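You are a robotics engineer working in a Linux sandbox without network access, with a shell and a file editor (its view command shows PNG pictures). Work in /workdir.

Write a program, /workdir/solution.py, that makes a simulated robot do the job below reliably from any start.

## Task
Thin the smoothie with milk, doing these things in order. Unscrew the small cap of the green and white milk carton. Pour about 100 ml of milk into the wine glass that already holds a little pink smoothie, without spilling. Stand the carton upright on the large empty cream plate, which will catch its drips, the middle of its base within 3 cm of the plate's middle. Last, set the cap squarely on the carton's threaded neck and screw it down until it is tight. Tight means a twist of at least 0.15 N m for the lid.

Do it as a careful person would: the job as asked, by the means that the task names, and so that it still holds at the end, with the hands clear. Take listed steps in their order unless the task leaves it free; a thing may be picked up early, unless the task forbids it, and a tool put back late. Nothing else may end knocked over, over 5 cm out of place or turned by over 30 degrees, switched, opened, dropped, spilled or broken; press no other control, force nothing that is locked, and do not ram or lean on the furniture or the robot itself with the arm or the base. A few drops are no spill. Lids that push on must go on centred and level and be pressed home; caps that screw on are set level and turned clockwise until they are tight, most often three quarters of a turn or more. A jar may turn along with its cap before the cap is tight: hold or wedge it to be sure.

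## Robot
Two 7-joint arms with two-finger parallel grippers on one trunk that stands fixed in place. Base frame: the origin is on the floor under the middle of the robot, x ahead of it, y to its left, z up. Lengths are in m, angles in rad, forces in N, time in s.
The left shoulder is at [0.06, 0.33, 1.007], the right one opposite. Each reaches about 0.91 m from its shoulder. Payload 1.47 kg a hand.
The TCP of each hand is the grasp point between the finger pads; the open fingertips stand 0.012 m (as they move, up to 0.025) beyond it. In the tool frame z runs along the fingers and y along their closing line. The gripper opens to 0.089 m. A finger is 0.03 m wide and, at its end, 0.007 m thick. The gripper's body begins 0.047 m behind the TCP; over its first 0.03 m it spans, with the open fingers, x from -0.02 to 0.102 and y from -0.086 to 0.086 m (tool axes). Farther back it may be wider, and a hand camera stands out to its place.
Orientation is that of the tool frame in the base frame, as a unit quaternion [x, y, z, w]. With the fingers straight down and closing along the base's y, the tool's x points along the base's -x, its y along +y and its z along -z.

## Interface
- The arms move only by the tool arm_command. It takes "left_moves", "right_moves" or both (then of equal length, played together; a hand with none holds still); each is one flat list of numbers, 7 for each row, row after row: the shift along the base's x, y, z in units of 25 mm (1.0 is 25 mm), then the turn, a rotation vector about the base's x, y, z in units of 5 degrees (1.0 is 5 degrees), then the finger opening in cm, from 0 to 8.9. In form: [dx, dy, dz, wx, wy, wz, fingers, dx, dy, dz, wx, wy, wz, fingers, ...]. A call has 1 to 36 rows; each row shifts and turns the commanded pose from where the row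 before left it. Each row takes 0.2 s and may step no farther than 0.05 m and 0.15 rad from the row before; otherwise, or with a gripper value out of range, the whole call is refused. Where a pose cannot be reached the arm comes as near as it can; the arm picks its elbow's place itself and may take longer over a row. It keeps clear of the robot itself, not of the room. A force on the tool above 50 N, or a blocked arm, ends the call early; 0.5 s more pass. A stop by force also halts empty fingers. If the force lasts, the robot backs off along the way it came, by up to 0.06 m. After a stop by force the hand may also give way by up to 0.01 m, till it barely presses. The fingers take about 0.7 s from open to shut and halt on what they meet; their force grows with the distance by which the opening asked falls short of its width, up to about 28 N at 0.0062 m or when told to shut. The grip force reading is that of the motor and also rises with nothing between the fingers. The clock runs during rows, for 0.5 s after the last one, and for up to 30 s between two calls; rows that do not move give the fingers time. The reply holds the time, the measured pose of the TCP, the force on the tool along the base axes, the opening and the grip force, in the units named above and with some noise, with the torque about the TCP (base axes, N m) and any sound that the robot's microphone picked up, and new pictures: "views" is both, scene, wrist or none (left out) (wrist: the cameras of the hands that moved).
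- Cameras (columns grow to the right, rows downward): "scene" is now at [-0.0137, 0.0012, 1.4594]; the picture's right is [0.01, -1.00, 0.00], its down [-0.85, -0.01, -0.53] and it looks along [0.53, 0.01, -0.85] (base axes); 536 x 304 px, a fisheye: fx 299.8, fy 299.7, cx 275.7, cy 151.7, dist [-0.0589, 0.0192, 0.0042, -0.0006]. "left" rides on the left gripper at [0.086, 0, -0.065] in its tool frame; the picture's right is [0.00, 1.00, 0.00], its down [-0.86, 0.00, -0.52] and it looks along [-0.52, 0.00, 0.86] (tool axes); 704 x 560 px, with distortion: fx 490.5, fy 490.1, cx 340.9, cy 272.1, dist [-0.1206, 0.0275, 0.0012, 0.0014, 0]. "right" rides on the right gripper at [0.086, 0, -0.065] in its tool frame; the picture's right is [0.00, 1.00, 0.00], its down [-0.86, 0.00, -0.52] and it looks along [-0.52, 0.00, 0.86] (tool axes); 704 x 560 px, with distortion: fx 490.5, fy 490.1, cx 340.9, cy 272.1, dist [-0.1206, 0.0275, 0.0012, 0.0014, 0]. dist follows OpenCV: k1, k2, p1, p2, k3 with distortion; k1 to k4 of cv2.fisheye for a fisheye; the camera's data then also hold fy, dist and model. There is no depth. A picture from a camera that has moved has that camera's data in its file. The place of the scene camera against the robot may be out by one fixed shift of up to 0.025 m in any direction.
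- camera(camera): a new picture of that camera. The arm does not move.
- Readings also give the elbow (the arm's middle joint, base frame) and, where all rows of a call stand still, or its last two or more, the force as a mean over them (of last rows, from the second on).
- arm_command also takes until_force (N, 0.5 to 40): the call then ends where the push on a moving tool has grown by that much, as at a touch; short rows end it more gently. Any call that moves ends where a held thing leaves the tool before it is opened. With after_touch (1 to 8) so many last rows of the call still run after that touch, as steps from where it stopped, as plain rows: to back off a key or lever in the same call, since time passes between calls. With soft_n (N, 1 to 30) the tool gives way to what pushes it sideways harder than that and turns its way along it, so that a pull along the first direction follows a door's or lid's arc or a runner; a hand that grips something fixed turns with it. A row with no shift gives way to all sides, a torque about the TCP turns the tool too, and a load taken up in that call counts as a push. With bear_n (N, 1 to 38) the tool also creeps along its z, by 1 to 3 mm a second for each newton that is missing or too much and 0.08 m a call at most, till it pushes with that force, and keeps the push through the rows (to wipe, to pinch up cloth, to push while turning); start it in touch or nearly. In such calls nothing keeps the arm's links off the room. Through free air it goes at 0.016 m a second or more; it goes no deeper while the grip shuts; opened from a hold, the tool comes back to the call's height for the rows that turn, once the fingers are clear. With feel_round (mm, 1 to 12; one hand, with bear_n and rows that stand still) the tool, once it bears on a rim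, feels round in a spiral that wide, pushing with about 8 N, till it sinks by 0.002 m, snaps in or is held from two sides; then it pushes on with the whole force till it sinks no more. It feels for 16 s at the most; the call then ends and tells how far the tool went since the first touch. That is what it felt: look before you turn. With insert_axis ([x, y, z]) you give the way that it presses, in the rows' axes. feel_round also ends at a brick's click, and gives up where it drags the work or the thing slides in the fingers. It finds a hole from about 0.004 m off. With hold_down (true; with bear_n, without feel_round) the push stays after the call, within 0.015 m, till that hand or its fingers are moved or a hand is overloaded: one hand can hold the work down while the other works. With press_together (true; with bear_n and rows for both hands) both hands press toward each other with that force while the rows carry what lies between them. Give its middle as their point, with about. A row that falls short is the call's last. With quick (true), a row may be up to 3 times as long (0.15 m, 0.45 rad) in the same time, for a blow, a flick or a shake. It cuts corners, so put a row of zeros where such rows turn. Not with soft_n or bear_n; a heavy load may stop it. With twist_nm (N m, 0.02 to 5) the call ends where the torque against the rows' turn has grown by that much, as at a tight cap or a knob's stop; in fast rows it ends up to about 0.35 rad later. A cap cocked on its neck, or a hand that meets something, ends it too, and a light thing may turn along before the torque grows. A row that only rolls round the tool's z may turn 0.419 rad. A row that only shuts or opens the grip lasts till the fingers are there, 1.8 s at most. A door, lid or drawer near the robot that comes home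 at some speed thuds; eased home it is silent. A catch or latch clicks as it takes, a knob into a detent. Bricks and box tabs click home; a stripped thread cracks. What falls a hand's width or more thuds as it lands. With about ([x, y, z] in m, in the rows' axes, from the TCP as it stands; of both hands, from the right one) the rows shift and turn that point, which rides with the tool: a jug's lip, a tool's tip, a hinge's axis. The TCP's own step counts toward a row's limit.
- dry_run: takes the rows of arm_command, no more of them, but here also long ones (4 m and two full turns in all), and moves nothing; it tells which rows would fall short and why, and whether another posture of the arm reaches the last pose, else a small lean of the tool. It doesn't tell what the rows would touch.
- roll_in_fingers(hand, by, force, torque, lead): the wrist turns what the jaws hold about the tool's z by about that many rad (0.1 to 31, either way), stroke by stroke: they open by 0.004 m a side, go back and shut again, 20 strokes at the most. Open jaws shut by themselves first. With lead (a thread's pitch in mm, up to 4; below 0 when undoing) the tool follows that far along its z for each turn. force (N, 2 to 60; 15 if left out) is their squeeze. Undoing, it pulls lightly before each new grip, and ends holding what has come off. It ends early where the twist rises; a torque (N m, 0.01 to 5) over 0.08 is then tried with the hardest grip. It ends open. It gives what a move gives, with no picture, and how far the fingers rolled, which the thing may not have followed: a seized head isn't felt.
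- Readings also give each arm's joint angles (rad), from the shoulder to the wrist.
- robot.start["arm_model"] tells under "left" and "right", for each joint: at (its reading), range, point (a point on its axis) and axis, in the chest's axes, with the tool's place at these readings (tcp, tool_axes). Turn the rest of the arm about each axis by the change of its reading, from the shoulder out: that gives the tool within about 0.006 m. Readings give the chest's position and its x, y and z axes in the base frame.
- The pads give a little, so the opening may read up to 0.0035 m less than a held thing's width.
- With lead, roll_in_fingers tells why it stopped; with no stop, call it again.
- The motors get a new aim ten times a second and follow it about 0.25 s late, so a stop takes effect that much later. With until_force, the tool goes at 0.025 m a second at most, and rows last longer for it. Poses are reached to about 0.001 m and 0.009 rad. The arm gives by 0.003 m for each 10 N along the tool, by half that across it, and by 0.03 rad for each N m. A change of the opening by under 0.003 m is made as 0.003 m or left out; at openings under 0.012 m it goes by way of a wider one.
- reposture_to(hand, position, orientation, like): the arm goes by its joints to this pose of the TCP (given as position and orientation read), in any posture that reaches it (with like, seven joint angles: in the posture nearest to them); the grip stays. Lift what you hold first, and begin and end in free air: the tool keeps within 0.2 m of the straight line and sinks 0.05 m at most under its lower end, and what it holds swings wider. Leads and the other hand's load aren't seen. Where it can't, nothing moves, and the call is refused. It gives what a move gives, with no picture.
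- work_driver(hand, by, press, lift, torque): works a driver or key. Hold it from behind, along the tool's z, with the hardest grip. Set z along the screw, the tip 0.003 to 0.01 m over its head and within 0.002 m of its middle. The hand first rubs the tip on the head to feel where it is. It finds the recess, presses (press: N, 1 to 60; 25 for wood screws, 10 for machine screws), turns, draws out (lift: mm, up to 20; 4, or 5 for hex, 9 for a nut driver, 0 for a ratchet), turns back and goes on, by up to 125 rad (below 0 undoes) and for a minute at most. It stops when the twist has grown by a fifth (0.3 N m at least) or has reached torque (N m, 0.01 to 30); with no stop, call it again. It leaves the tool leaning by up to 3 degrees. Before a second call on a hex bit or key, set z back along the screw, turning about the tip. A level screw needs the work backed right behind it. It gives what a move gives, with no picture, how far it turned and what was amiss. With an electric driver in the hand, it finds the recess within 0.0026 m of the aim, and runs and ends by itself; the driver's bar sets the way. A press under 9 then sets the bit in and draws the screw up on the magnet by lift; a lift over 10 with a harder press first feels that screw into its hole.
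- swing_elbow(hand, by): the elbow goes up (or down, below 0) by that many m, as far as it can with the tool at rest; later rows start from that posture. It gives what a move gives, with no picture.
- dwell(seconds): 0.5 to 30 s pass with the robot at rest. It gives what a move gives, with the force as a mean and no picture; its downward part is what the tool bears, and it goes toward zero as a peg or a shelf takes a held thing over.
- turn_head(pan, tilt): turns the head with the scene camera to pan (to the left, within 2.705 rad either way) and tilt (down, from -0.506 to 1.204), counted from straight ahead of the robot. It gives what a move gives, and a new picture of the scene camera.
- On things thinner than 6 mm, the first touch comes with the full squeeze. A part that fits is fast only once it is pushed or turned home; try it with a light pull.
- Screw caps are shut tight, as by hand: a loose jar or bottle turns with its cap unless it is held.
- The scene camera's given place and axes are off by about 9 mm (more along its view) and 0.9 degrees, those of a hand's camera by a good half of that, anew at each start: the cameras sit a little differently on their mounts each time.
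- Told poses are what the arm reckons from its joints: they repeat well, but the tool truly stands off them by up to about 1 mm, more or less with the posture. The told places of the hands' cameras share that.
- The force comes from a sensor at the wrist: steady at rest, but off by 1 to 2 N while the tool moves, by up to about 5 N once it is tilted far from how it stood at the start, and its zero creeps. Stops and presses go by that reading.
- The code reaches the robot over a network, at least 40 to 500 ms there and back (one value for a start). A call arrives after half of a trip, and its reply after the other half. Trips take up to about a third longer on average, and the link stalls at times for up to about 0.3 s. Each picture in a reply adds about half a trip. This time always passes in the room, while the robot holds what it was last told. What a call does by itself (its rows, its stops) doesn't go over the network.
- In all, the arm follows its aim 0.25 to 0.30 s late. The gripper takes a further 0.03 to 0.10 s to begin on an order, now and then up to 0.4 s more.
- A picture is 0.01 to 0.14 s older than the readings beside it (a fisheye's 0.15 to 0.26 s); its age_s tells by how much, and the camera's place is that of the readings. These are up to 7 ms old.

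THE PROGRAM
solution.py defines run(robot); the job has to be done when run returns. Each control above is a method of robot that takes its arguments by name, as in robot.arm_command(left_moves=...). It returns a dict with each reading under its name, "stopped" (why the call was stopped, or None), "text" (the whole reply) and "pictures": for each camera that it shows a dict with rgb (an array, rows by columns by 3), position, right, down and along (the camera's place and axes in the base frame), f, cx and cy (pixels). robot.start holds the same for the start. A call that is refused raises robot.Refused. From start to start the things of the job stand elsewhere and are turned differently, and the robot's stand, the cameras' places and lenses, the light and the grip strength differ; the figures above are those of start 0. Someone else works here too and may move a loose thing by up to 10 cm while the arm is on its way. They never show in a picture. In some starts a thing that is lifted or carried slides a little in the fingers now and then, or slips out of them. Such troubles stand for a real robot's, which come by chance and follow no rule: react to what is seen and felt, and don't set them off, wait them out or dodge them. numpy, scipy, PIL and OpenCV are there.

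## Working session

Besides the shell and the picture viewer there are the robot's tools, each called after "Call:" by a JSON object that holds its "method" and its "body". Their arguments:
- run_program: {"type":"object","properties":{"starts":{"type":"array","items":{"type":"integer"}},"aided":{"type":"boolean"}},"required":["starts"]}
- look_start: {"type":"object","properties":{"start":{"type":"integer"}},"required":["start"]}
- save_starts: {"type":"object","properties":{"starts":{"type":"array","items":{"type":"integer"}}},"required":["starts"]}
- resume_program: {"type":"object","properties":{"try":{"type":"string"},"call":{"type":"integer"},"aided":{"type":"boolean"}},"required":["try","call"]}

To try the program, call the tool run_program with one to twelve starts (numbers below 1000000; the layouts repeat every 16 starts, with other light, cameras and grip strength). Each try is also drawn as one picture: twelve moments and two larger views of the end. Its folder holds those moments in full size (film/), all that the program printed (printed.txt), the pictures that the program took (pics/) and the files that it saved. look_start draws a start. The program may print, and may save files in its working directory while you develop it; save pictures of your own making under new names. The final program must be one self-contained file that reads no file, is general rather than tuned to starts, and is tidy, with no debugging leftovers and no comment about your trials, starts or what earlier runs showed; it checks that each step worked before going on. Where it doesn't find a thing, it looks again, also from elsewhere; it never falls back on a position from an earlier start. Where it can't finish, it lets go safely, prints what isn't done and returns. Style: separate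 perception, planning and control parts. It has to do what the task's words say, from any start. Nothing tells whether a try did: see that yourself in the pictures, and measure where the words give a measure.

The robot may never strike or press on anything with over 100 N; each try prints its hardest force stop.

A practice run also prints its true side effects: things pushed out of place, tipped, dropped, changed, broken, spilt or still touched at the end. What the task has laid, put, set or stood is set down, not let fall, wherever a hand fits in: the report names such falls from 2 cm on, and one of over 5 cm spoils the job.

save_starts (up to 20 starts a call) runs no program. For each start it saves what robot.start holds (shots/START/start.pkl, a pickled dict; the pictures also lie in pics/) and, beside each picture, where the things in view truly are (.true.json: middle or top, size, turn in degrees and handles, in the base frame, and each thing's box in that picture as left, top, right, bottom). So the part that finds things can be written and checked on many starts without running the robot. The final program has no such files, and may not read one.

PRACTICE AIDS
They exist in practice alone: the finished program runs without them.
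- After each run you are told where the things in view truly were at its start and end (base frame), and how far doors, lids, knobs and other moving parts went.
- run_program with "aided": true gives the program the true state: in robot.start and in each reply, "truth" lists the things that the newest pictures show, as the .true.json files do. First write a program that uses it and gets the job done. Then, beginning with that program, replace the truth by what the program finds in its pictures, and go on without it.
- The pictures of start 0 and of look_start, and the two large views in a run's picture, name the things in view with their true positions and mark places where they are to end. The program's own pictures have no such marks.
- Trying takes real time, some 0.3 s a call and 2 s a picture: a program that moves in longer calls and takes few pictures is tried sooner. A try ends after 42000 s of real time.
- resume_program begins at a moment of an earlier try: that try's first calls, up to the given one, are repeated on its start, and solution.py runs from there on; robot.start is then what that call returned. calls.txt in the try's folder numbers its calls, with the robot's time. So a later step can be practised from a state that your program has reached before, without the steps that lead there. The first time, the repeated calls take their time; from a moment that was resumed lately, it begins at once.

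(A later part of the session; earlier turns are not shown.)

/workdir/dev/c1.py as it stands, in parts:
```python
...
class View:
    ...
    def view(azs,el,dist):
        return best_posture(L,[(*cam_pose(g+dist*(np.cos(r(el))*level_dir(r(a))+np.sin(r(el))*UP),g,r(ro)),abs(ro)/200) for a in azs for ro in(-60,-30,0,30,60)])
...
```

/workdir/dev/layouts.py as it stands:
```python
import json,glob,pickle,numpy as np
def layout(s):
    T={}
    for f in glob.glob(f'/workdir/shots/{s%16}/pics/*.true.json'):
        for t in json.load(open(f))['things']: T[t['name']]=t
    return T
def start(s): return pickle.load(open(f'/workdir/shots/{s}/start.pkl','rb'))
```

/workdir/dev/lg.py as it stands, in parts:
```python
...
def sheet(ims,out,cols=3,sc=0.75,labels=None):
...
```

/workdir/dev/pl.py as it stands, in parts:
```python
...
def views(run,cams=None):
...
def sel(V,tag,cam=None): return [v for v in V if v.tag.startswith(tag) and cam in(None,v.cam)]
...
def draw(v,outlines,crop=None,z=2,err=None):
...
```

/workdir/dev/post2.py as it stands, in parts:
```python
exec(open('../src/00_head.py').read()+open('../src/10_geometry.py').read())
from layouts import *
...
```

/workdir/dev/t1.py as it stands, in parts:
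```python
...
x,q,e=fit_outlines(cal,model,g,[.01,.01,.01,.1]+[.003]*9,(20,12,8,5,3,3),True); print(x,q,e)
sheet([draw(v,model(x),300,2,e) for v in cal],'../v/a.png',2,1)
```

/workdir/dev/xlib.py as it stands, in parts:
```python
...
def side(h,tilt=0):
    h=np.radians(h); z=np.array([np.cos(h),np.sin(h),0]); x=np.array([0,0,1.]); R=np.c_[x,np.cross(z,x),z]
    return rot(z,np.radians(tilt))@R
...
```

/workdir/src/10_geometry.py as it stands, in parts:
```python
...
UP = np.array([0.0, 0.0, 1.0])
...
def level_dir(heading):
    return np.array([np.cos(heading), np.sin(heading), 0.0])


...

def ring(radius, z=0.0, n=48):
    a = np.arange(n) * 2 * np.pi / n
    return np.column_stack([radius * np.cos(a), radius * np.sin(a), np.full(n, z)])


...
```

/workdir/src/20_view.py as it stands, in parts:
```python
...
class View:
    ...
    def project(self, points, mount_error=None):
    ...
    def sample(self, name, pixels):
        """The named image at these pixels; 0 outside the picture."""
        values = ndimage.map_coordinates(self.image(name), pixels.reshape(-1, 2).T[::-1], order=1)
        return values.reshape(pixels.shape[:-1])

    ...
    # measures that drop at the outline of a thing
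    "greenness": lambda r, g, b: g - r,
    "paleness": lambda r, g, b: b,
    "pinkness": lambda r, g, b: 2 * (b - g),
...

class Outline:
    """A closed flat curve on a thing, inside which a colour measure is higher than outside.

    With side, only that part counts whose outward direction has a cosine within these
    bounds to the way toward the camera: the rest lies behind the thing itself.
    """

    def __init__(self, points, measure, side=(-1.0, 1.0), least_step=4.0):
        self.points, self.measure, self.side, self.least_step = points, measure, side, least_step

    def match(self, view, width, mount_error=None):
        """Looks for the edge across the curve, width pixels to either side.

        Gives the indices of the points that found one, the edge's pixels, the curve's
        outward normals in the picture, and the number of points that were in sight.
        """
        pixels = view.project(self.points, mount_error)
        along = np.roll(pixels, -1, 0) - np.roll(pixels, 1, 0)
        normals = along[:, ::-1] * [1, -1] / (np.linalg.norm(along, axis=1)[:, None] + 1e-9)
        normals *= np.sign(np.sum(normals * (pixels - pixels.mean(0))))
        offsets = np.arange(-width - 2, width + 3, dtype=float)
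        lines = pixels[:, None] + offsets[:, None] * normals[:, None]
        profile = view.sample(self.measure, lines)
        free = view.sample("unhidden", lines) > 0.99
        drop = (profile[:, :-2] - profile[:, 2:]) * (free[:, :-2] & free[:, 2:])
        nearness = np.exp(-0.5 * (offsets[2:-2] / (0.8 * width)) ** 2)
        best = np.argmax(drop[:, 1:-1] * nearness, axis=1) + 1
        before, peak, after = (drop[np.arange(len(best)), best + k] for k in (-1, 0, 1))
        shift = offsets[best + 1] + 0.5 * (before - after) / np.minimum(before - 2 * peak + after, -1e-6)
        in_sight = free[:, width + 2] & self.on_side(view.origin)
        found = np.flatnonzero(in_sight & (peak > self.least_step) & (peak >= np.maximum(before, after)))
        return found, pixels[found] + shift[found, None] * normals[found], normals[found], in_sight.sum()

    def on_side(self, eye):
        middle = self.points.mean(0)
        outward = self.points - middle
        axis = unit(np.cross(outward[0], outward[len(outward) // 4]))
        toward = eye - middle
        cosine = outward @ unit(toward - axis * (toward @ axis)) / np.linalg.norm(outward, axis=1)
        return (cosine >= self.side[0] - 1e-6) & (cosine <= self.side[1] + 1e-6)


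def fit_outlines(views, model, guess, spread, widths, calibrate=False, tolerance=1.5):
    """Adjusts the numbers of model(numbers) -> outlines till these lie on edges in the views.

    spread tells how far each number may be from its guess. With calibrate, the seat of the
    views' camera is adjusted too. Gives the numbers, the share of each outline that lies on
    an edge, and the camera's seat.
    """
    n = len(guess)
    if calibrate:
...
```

```bash
cd /workdir/dev; python3 lg.py 006_start0 3 0.7 survey hover around lifted carried pre; cat ../runs/006_start0/printed.txt | head -120; cat ../runs/006_start0/calls.txt | head -20
```

```text
survey 2.5 left [0.38 0.19 1.25] [ 0.864 -0.38  -0.265  1.592 -0.182  1.801 -2.581] m0.47 low 1.007 0.0887 0.1
survey 2.5 right [ 0.38 -0.19  1.25] [ 0.923 -0.389 -0.304  1.595 -0.199  1.799 -2.566] m0.49 low 1.007 0.0887 0.0
want [ 0.445  0.58  -0.085  0.794  0.048  1.768 -1.31 ] True
high 7.0 right [ 0.613 -0.094  1.12 ] [ 0.447  0.585 -0.087  0.787  0.047  1.773 -1.307] m0.84 low 1.007 0.0887 0.1
hover 8.6 right [ 0.659 -0.075  1.03 ] [ 0.438  0.731 -0.073  0.813  0.047  1.599 -1.309] m0.87 low 1.007 0.0887 0.1
around 11.4 right [ 0.659 -0.075  0.932] [ 0.438  0.675 -0.059  1.187  0.045  1.279 -1.314] m1.24 low 1.003 0.0887 0.0
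weight [-0.05 -0.07 -4.06]
lifted 17.1 right [ 0.659 -0.075  0.967] [ 0.433  0.674 -0.056  1.089  0.04   1.377 -1.312] m1.14 low 1.007 0.0587 17.1
carried 20.9 right [ 0.46  -0.109  0.968] [ 0.377 -0.044  0.126  2.087  0.007  1.094 -2.484] m0.57 low 1.007 0.0587 16.9
touch True [ 0.46  -0.11   0.933]
released 28.7 right [ 0.461 -0.11   1.15 ] [ 0.37  -0.035  0.129  1.553  0.005  1.621 -2.484] m0.57 low 1.007 0.0883 0.1
want [-0.64   0.989  2.282  2.746 -2.009  2.308  1.984] True
side high 34.5 right [ 0.361 -0.094  1.12 ] [-0.653  0.976  2.292  2.742 -1.991  2.293  1.99 ] m0.42 low 1.007 0.0883 0.0
pre 37.3 right [ 0.361 -0.094  0.849] [ 0.11   0.963  1.126  2.695 -2.084  2.367  2.834] m0.22 low 0.849 0.0883 0.1
cal0 42.1 left [ 0.462 -0.11   1.056] [ 0.866  0.447 -0.052  1.19   0.023  1.51  -2.281] m0.77 low 1.007 0.0887 0.1
cal1 47.0 left [ 0.462 -0.11   1.036] [ 1.038  0.447 -0.29   1.267  0.122  1.447 -0.602] m1.32 low 1.007 0.0887 0.0
cal2 51.8 left [ 0.461 -0.109  1.036] [ 1.251  0.489 -0.604  1.269  0.272  1.464  1.066] m1.32 low 1.007 0.0887 0.1
cal3 58.1 left [ 0.462 -0.109  1.036] [ 1.051  0.136 -0.307  1.815  0.367  0.862 -0.798] m1.34 low 1.007 0.0887 0.1
around2 62.5 left [ 0.462 -0.111  1.036] [ 1.056  0.447 -0.316  1.271  0.136  1.44  -0.604] m1.32 low 1.007 0.0887 0.1
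held 66.0 right [ 0.454 -0.109  0.85 ] [-0.07   0.813  1.011  2.63  -2.318  2.094  2.709] m0.35 low 0.849 0.0587 17.2
held 66.0 left [ 0.462 -0.111  1.036] [ 1.056  0.447 -0.316  1.271  0.136  1.44  -0.604] m1.32 low 1.007 0.0887 0.1
atcap 72.1 left [ 0.463 -0.109  0.982] [ 1.059  0.44  -0.3    1.436  0.133  1.281 -0.606] m1.49 low 1.007 0.0448 0.2
capgrip 74.0 left [ 0.463 -0.11   0.982] [ 1.059  0.44  -0.298  1.435  0.133  1.283 -0.606] m1.49 low 1.007 0.0272 27.3
('it has come off its thread and is still held', -6.824)
unscrewed 105.1 left [ 0.462 -0.11   0.99 ] [ 1.272  0.49  -0.597  1.401  0.279  1.337  2.983] m0.07 low 1.007 0.0272 28.2
capoff 107.0 left [ 0.462 -0.11   1.02 ] [ 1.255  0.489 -0.597  1.316  0.272  1.421  2.991] m0.06 low 1.007 0.0272 28.2
{'name': 'lid', 'centre': [0.462, -0.111, 0.999], 'size': [0.027, 0.027, 0.011], 'yaw': -157.0, 'tilt': 1, 'foot_top_z': [0.994, 1.005]}
capup 108.5 left [ 0.461 -0.11   1.099] [ 1.166  0.545 -0.579  0.986  0.293  1.686  3.007] m0.05 low 1.007 0.0272 27.8
REFUSED reposture_to it found no way there; nothing moved
want [ 0.079  0.632  0.106  0.956  0.35   1.212 -2.053] False
glass0 108.5 left [ 0.461 -0.11   1.099] [ 1.166  0.545 -0.579  0.986  0.293  1.686  3.007] m0.05 low 1.007 0.0272 27.8
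want [ 0.502  0.64  -0.518  1.19   0.526  1.044  2.556] True
glass1 110.7 left [0.762 0.181 1.022] [ 0.506  0.642 -0.52   1.187  0.524  1.044  2.555] m0.50 low 1.007 0.0268 28.0
weight [ 0.07  0.12 -0.26]
lifted2 114.0 right [ 0.454 -0.109  0.879] [-0.155  0.716  1.126  2.665 -2.262  2.033  2.672] m0.38 low 0.879 0.0587 16.7
tilted 118.5 right [ 0.454 -0.109  0.98 ] [-0.698  0.328  1.749  2.683 -1.997  1.693  1.506] m0.48 low 0.979 0.0587 16.6
over 124.5 right [0.828 0.013 1.002] [ 0.145  1.14   0.873  1.119 -2.541  1.208  0.794] m0.51 low 1.002 0.0587 17.1
V -59.712201735894624 90
pour0 128.0 left [0.763 0.181 1.022] [ 0.504  0.641 -0.52   1.187  0.524  1.045  2.553] m0.50 low 1.007 0.0268 27.9
before [np.float64(-4.34), np.float64(-4.47), np.float64(-4.56)]
90.7 136.9 -0.05 -0.04
91.4 140.0 0.05 0.03
92.1 143.0 0.12 0.15
92.8 146.1 -0.19 -0.16
93.5 149.1 0.18 0.24
94.2 152.2 0.25 0.32
94.9 155.2 0.57 0.62
95.6 158.3 0.57 0.67
96.3 161.4 0.77 0.85
97.0 164.5 1.14 1.22
poured 1.296666666666666
poured 170.8 left [0.763 0.181 1.022] [ 0.504  0.641 -0.52   1.187  0.524  1.045  2.553] m0.50 low 1.007 0.0268 28.3
poured 170.8 right [0.827 0.007 0.995] [ 0.162  1.1    0.785  1.148 -2.498  1.187  0.471] m0.56 low 0.994 0.0587 16.4
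poured2 173.7 left [0.763 0.181 1.022] [ 0.504  0.641 -0.52   1.187  0.524  1.045  2.553] m0.50 low 1.007 0.0268 27.7
REFUSED reposture_to it found no way there; nothing moved
want [ 0.297 -0.003 -0.018  1.547  0.     1.597 -1.047] False
plate 182.9 left [0.763 0.181 1.082] [ 0.45   0.667 -0.518  0.967  0.504  1.225  2.609] m0.45 low 1.007 0.0268 28.0
overplate 187.8 left [0.763 0.181 1.082] [ 0.45   0.667 -0.518  0.969  0.506  1.223  2.609] m0.45 low 1.007 0.0268 27.8
overplate 187.8 right [0.502 0.199 0.89 ] [ 0.325  0.998  0.929  1.927 -2.655  1.618  2.29 ] m0.40 low 0.889 0.0587 17.0
Traceback (most recent call last):
  File "solution.py", line 304, in run
    try: job(spy)
         ~~~^^^^^
  File "solution.py", line 390, in job
    Rt.go(at_height(pl,0.982),Rs,about=neck,speed=0.05); print('touch',Rt.feel(-0.02*UP,2.5),Rt.position); tag('onplate',Rt); pic(L,'onplate')
    ~~~~~^^^^^^^^^^^^^^^^^^^^^^^^^^^^^^^^^^^^^^^^^^^^^^
  File "solution.py", line 219, in go
    raise Trouble(f"the {self.name} hand did not get to its place ({stopped or 'out of reach'})")
<run_path>.Trouble: the right hand did not get to its place (out of reach)
1 1.2 s arm_command
2 2.5 s arm_command
3 2.5 s camera
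4 2.7 s camera
5 4.8 s arm_command
6 7.0 s reposture_to
7 8.6 s arm_command
8 8.7 s camera
9 11.4 s arm_command
10 11.5 s camera
11 12.6 s dwell
12 14.4 s arm_command
13 16.0 s arm_command
14 17.1 s dwell
15 17.2 s camera
16 20.9 s arm_command
17 20.9 s camera
18 22.4 s arm_command
19 25.0 s arm_command
20 26.3 s arm_command
```

View /workdir/v/a.png

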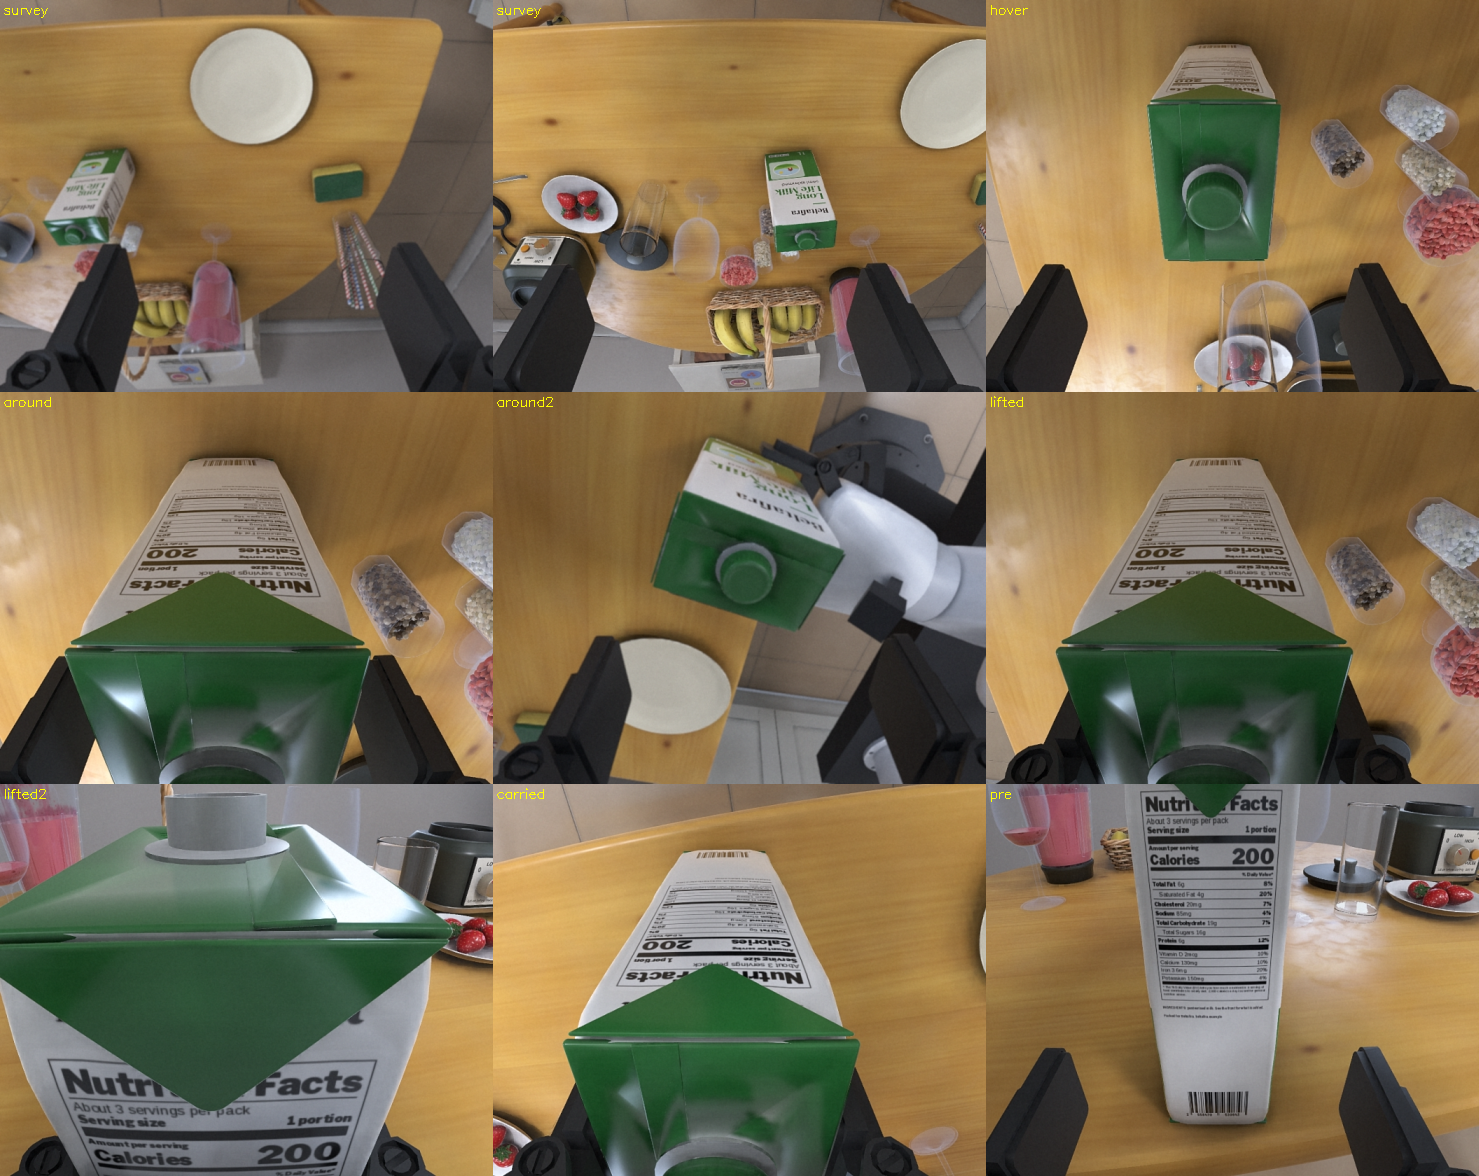

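```bash
cd /workdir/dev; python3 lg.py 006_start0 3 0.7 held atcap capgrip capoff glass1 pour0 'pour 94.9' poured2 
```

```text
(no output)
```

View /workdir/v/a.png

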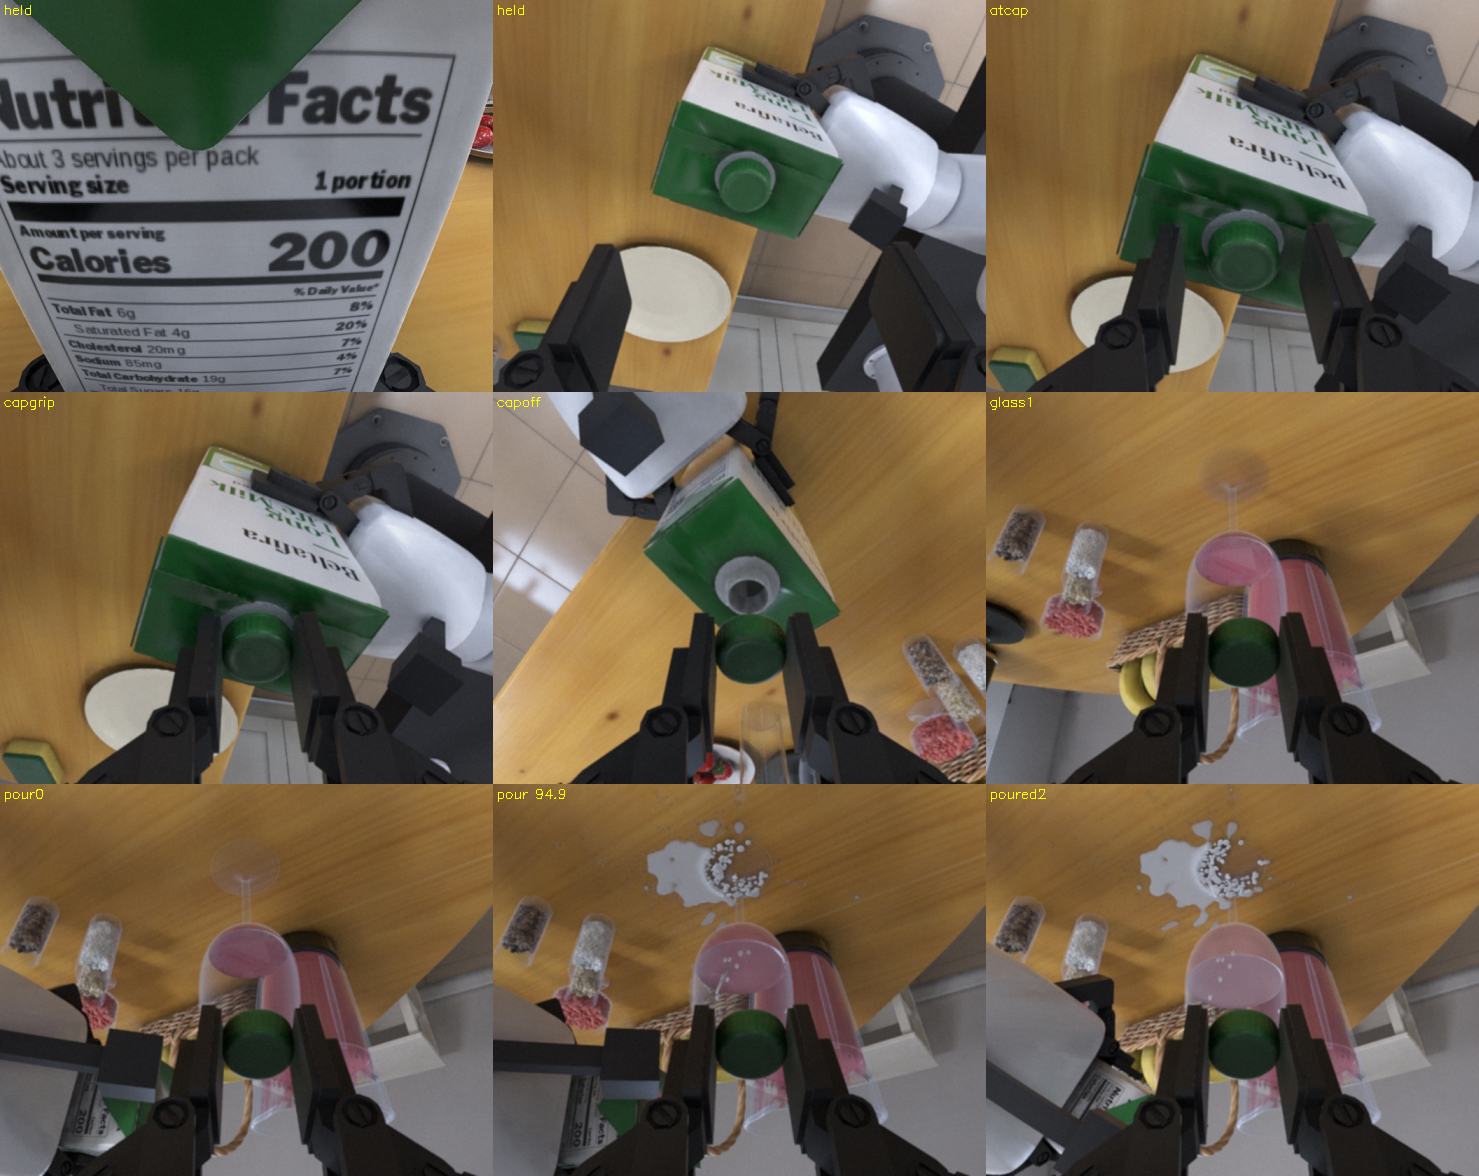

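```bash
cd /workdir; python3 - <<'E'
s=open('src/20_view.py').read()
i=s.index('class Outline:')
s=s[:i]+'''class Outline:
    """A level curve on a thing, across which a colour measure drops in the outward direction.

    A point counts while the cosine between its outward direction and its way to the camera
    lies within the bounds of side; at other times the thing itself hides or blurs that edge.
    """

    def __init__(self, points, outward, measure, side=(-1.0, 1.0), least_step=4.0):
        self.points, self.outward, self.measure = points, outward, measure
        self.side, self.least_step = side, least_step

    @classmethod
    def circle(cls, middle, radius, measure, n=48, **options):
        return cls(middle + ring(radius, n), ring(1.0, n), measure, **options)

    def on_side(self, eye):
        toward = (eye - self.points) * [1, 1, 0]
        cosine = np.sum(self.outward * toward, axis=1) / np.linalg.norm(toward, axis=1)
        return (cosine >= self.side[0] - 1e-6) & (cosine <= self.side[1] + 1e-6)

    def across(self, view, mount_error=None):
        """The curve's pixels, and its outward normals in the picture."""
        pixels = view.project(self.points, mount_error)
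        along = view.project(self.points + 1e-3 * np.cross(UP, self.outward), mount_error) - pixels
        return pixels, along[:, ::-1] * [-1, 1] / (np.linalg.norm(along, axis=1)[:, None] + 1e-9)

    def match(self, view, width, mount_error=None):
        """Looks for the edge across the curve, width pixels to either side.

        Gives the indices of the points that found one, the edge's pixels, the curve's
        normals there, and the number of points that were in sight.
        """
        pixels, normals = self.across(view, mount_error)
        offsets = np.arange(-width - 2, width + 3, dtype=float)
        lines = pixels[:, None] + offsets[:, None] * normals[:, None]
        profile = view.sample(self.measure, lines)
        free = view.sample("unhidden", lines) > 0.99
        drop = (profile[:, :-2] - profile[:, 2:]) * (free[:, :-2] & free[:, 2:])
        nearness = np.exp(-0.5 * (offsets[2:-2] / (0.8 * width)) ** 2)
        best = np.argmax(drop[:, 1:-1] * nearness, axis=1) + 1
        before, peak, after = (drop[np.arange(len(best)), best + k] for k in (-1, 0, 1))
        shift = offsets[best + 1] + 0.5 * (before - after) / np.minimum(before - 2 * peak + after, -1e-6)
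        in_sight = free[:, width + 2] & self.on_side(view.origin)
        found = np.flatnonzero(in_sight & (peak > self.least_step) & (peak >= np.maximum(before, after)))
        return found, pixels[found] + shift[found, None] * normals[found], normals[found], in_sight.sum()


'''+s[s.index('def fit_outlines'):]
open('src/20_view.py','w').write(s)
s=open('src/10_geometry.py').read()
s=s.replace('''def ring(radius, z=0.0, n=48):
    a = np.arange(n) * 2 * np.pi / n
    return np.column_stack([radius * np.cos(a), radius * np.sin(a), np.full(n, z)])''','''def ring(radius, n=48):
    a = np.arange(n) * 2 * np.pi / n
    return radius * np.column_stack([np.cos(a), np.sin(a), np.zeros(n)])''')
open('src/10_geometry.py','w').write(s)
E
cat > dev/t2.py <<'E'
from pl import *
V=views('006_start0')
cal=sel(V,'cal'); c=np.array(cal[0].T['lid']['centre']); yaw=np.radians(cal[0].T['lid']['yaw']); print(c,yaw)
def edges(mid,yaw,half,other,n=14):
    t=np.linspace(-0.88,0.88,n)[:,None]; d=level_dir(yaw); e=np.cross(UP,d)
    return np.vstack([mid+s*half*d+t*other*e for s in(1,-1)]),np.repeat([d,-d],n,0)
def model(x):
    m=np.r_[x[:2],0.953]
    return [Outline(*edges(m+x[5]*UP,x[2]+np.pi/2,x[4],0.044,20),'greenness',side=(-1,0)),Outline(*edges(m+x[5]*UP,x[2]+np.pi/2,x[10],0.044,20),'greenness',side=(0,1)),Outline(*edges(m+x[9]*UP,x[2],x[3],0.029),'greenness',side=(-1,0)),
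      Outline.circle(m,x[6],'paleness',side=(-0.3,1)),Outline.circle(m+x[8]*UP,x[7],'greenness',side=(0.2,1))]
g=[c[0],c[1],yaw,0.045,0.029,-0.002,0.016,0.0135,0.002,-0.002,0.029]
x,q,e=fit_outlines(cal,model,g,[.01,.01,.1]+[.003]*8,(20,12,8,5,3,3),True); print(x,q,e)
cal[0].camera.mount_error=e
oth=sel(V,'atcap')+sel(V,'capoff')+sel(V,'capup')+sel(V,'held','left')
for v in oth:
    x2,q,_=fit_outlines([v],lambda y:model(np.r_[y[:3],x[3:]]),x[:3],[.003,.003,.05],(12,6,3)); print(v.tag,x2,q)
sheet([draw(v,model(x),340,2,e) for v in cal[1:]+oth[:3]],'../v/a.png',3,0.75)
E
cd dev; python3 t2.py
```

```text
[ 0.462 -0.11   0.961] 2.9670597283903604
[ 0.462  -0.1103  2.9861  0.0461  0.0289 -0.0012  0.0161  0.0135  0.0033 -0.0023  0.0289] [0.92   0.95   0.7143 0.9109 0.8889] [-0.0059  0.0049 -0.01   -0.0031 -0.0074 -0.002 ]
atcap [ 0.4627 -0.1106  2.9965] [0.0833 0.05   0.5385 0.8889 0.5789]
capoff [ 0.4621 -0.1109  2.9887] [0.     0.6    0.     0.6538 0.    ]
capup [ 0.4609 -0.1105  2.9976] [0.     0.3    0.1429 0.7692 0.    ]
held [ 0.4624 -0.1099  2.9789] [0.05   0.4    0.8214 0.8846 0.6316]
```

View /workdir/v/a.png

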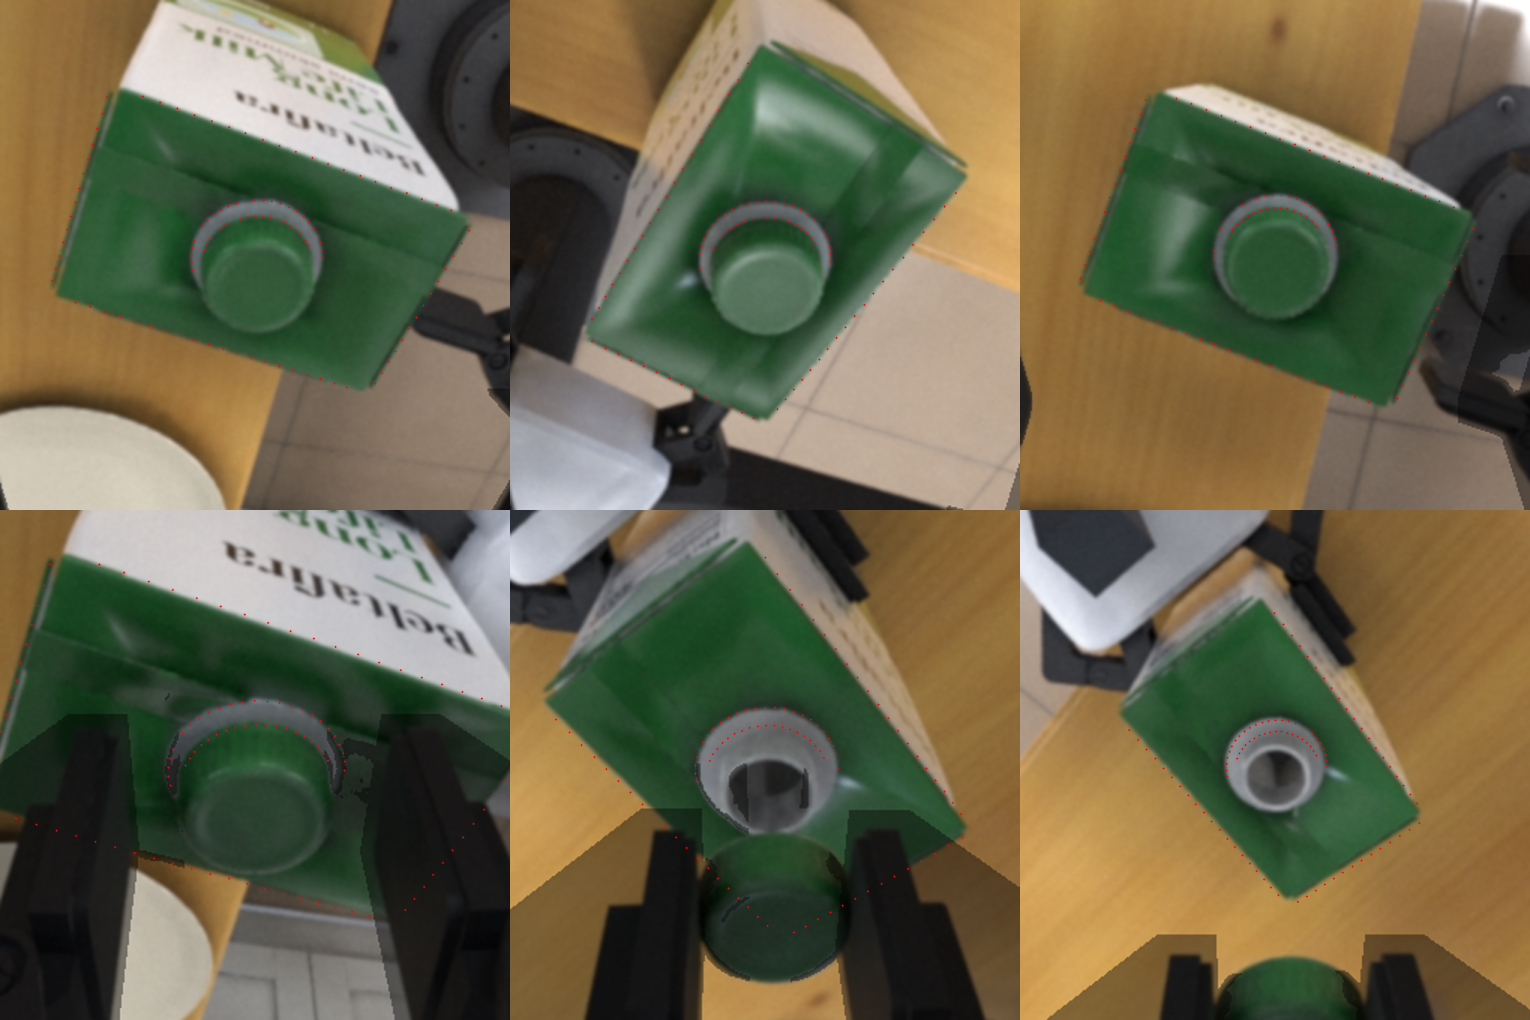

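```bash
cd /workdir; cat > dev/t2.py <<'E'
from pl import *
V=views('006_start0')
cal=sel(V,'cal'); c=np.array(cal[0].T['lid']['centre']); yaw=np.radians(cal[0].T['lid']['yaw']); print(c,yaw)
def edges(mid,yaw,half,other,n=14):
    t=np.linspace(-0.88,0.88,n)[:,None]; d=level_dir(yaw); e=np.cross(UP,d)
    return np.vstack([mid+s*half*d+t*other*e for s in(1,-1)]),np.repeat([d,-d],n,0)
def model(x):
    m=np.r_[x[:2],0.953]
    return [Outline(*edges(m+x[5]*UP,x[2]+np.pi/2,x[4],0.044,20),'greenness'),Outline(*edges(m+x[9]*UP,x[2],x[3],0.029),'greenness',side=(-1,0)),
      Outline.circle(m,x[6],'paleness',side=(-0.3,1)),Outline.circle(m+x[8]*UP,x[7],'greenness',side=(0.2,1))]
g=[c[0],c[1],yaw,0.045,0.029,-0.002,0.016,0.0135,0.002,-0.002]
x,q,e=fit_outlines(cal,model,g,[.01,.01,.1]+[.003]*7,(20,12,8,5,3,3),True); print(x,q,e)
cal[0].camera.mount_error=e
oth=sel(V,'atcap')+sel(V,'capoff')+sel(V,'capup')+sel(V,'held','left')+sel(V,'around2')
for v in oth:
    x2,q,_=fit_outlines([v],lambda y:model(np.r_[y[:5],x[5],y[5],x[7:]])[:3],np.r_[x[:5],x[6]],[.003,.003,.05,.002,.002,.002],(12,6,3,3)); print(v.tag,x2,q,v.T['lid']['centre'])
x2,q,_=fit_outlines(oth[:4],lambda y:model(y)[:3],x,[.01,.01,.1]+[.003]*7,(12,6,3,3)); print(x2,q)
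# neck
def nk(y):
    m=np.r_[x2[:2],0.953]
    return [Outline.circle(m+y[0]*UP,y[1],'darkness'),Outline.circle(m+y[0]*UP,y[2],'paleness',side=(-1,-0.8))]
COLOURS['darkness']=lambda r,g,b:-b
y,q,_=fit_outlines(oth[1:3],nk,[0.01,0.009,0.0105],[.002]*3,(6,3,3)); print(y,q)
sheet([draw(v,model(x2)[:3]+nk(y),240,2,e) for v in oth[:3]],'../v/a.png',3,1)
E
cd dev; python3 t2.py
```

```text
[ 0.462 -0.11   0.961] 2.9670597283903604
[ 0.462  -0.1103  2.986   0.0461  0.0289 -0.0012  0.0161  0.0135  0.0032 -0.0025] [0.9375 0.7738 0.9703 0.8889] [-0.0058  0.0049 -0.0101 -0.0035 -0.008  -0.002 ]
atcap [ 0.4629 -0.1106  2.9871  0.0457  0.0283  0.0162] [1.     0.9231 0.7778] [0.462, -0.11, 0.961]
capoff [ 0.462  -0.1102  2.9855  0.0457  0.0281  0.0157] [0.8235 0.0833 0.8696] [0.462, -0.111, 0.999]
capup [ 0.4607 -0.11    2.9859  0.0456  0.0281  0.0157] [1.     0.9286 1.    ] [0.461, -0.11, 1.079]
held [ 0.4624 -0.1101  2.9859  0.046   0.0282  0.016 ] [0.925  0.8929 0.8462] [0.462, -0.11, 0.961]
around2 [ 0.462  -0.1103  2.9863  0.046   0.029   0.0162] [0.975  0.9643 0.9615] [0.462, -0.11, 0.961]
[ 0.4623 -0.1103  2.9858  0.0463  0.0282 -0.0013  0.016   0.0135  0.0032 -0.0032] [0.7241 0.5667 0.5934]
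[0.0099 0.0091 0.0105] [0.5909 0.85  ]
```

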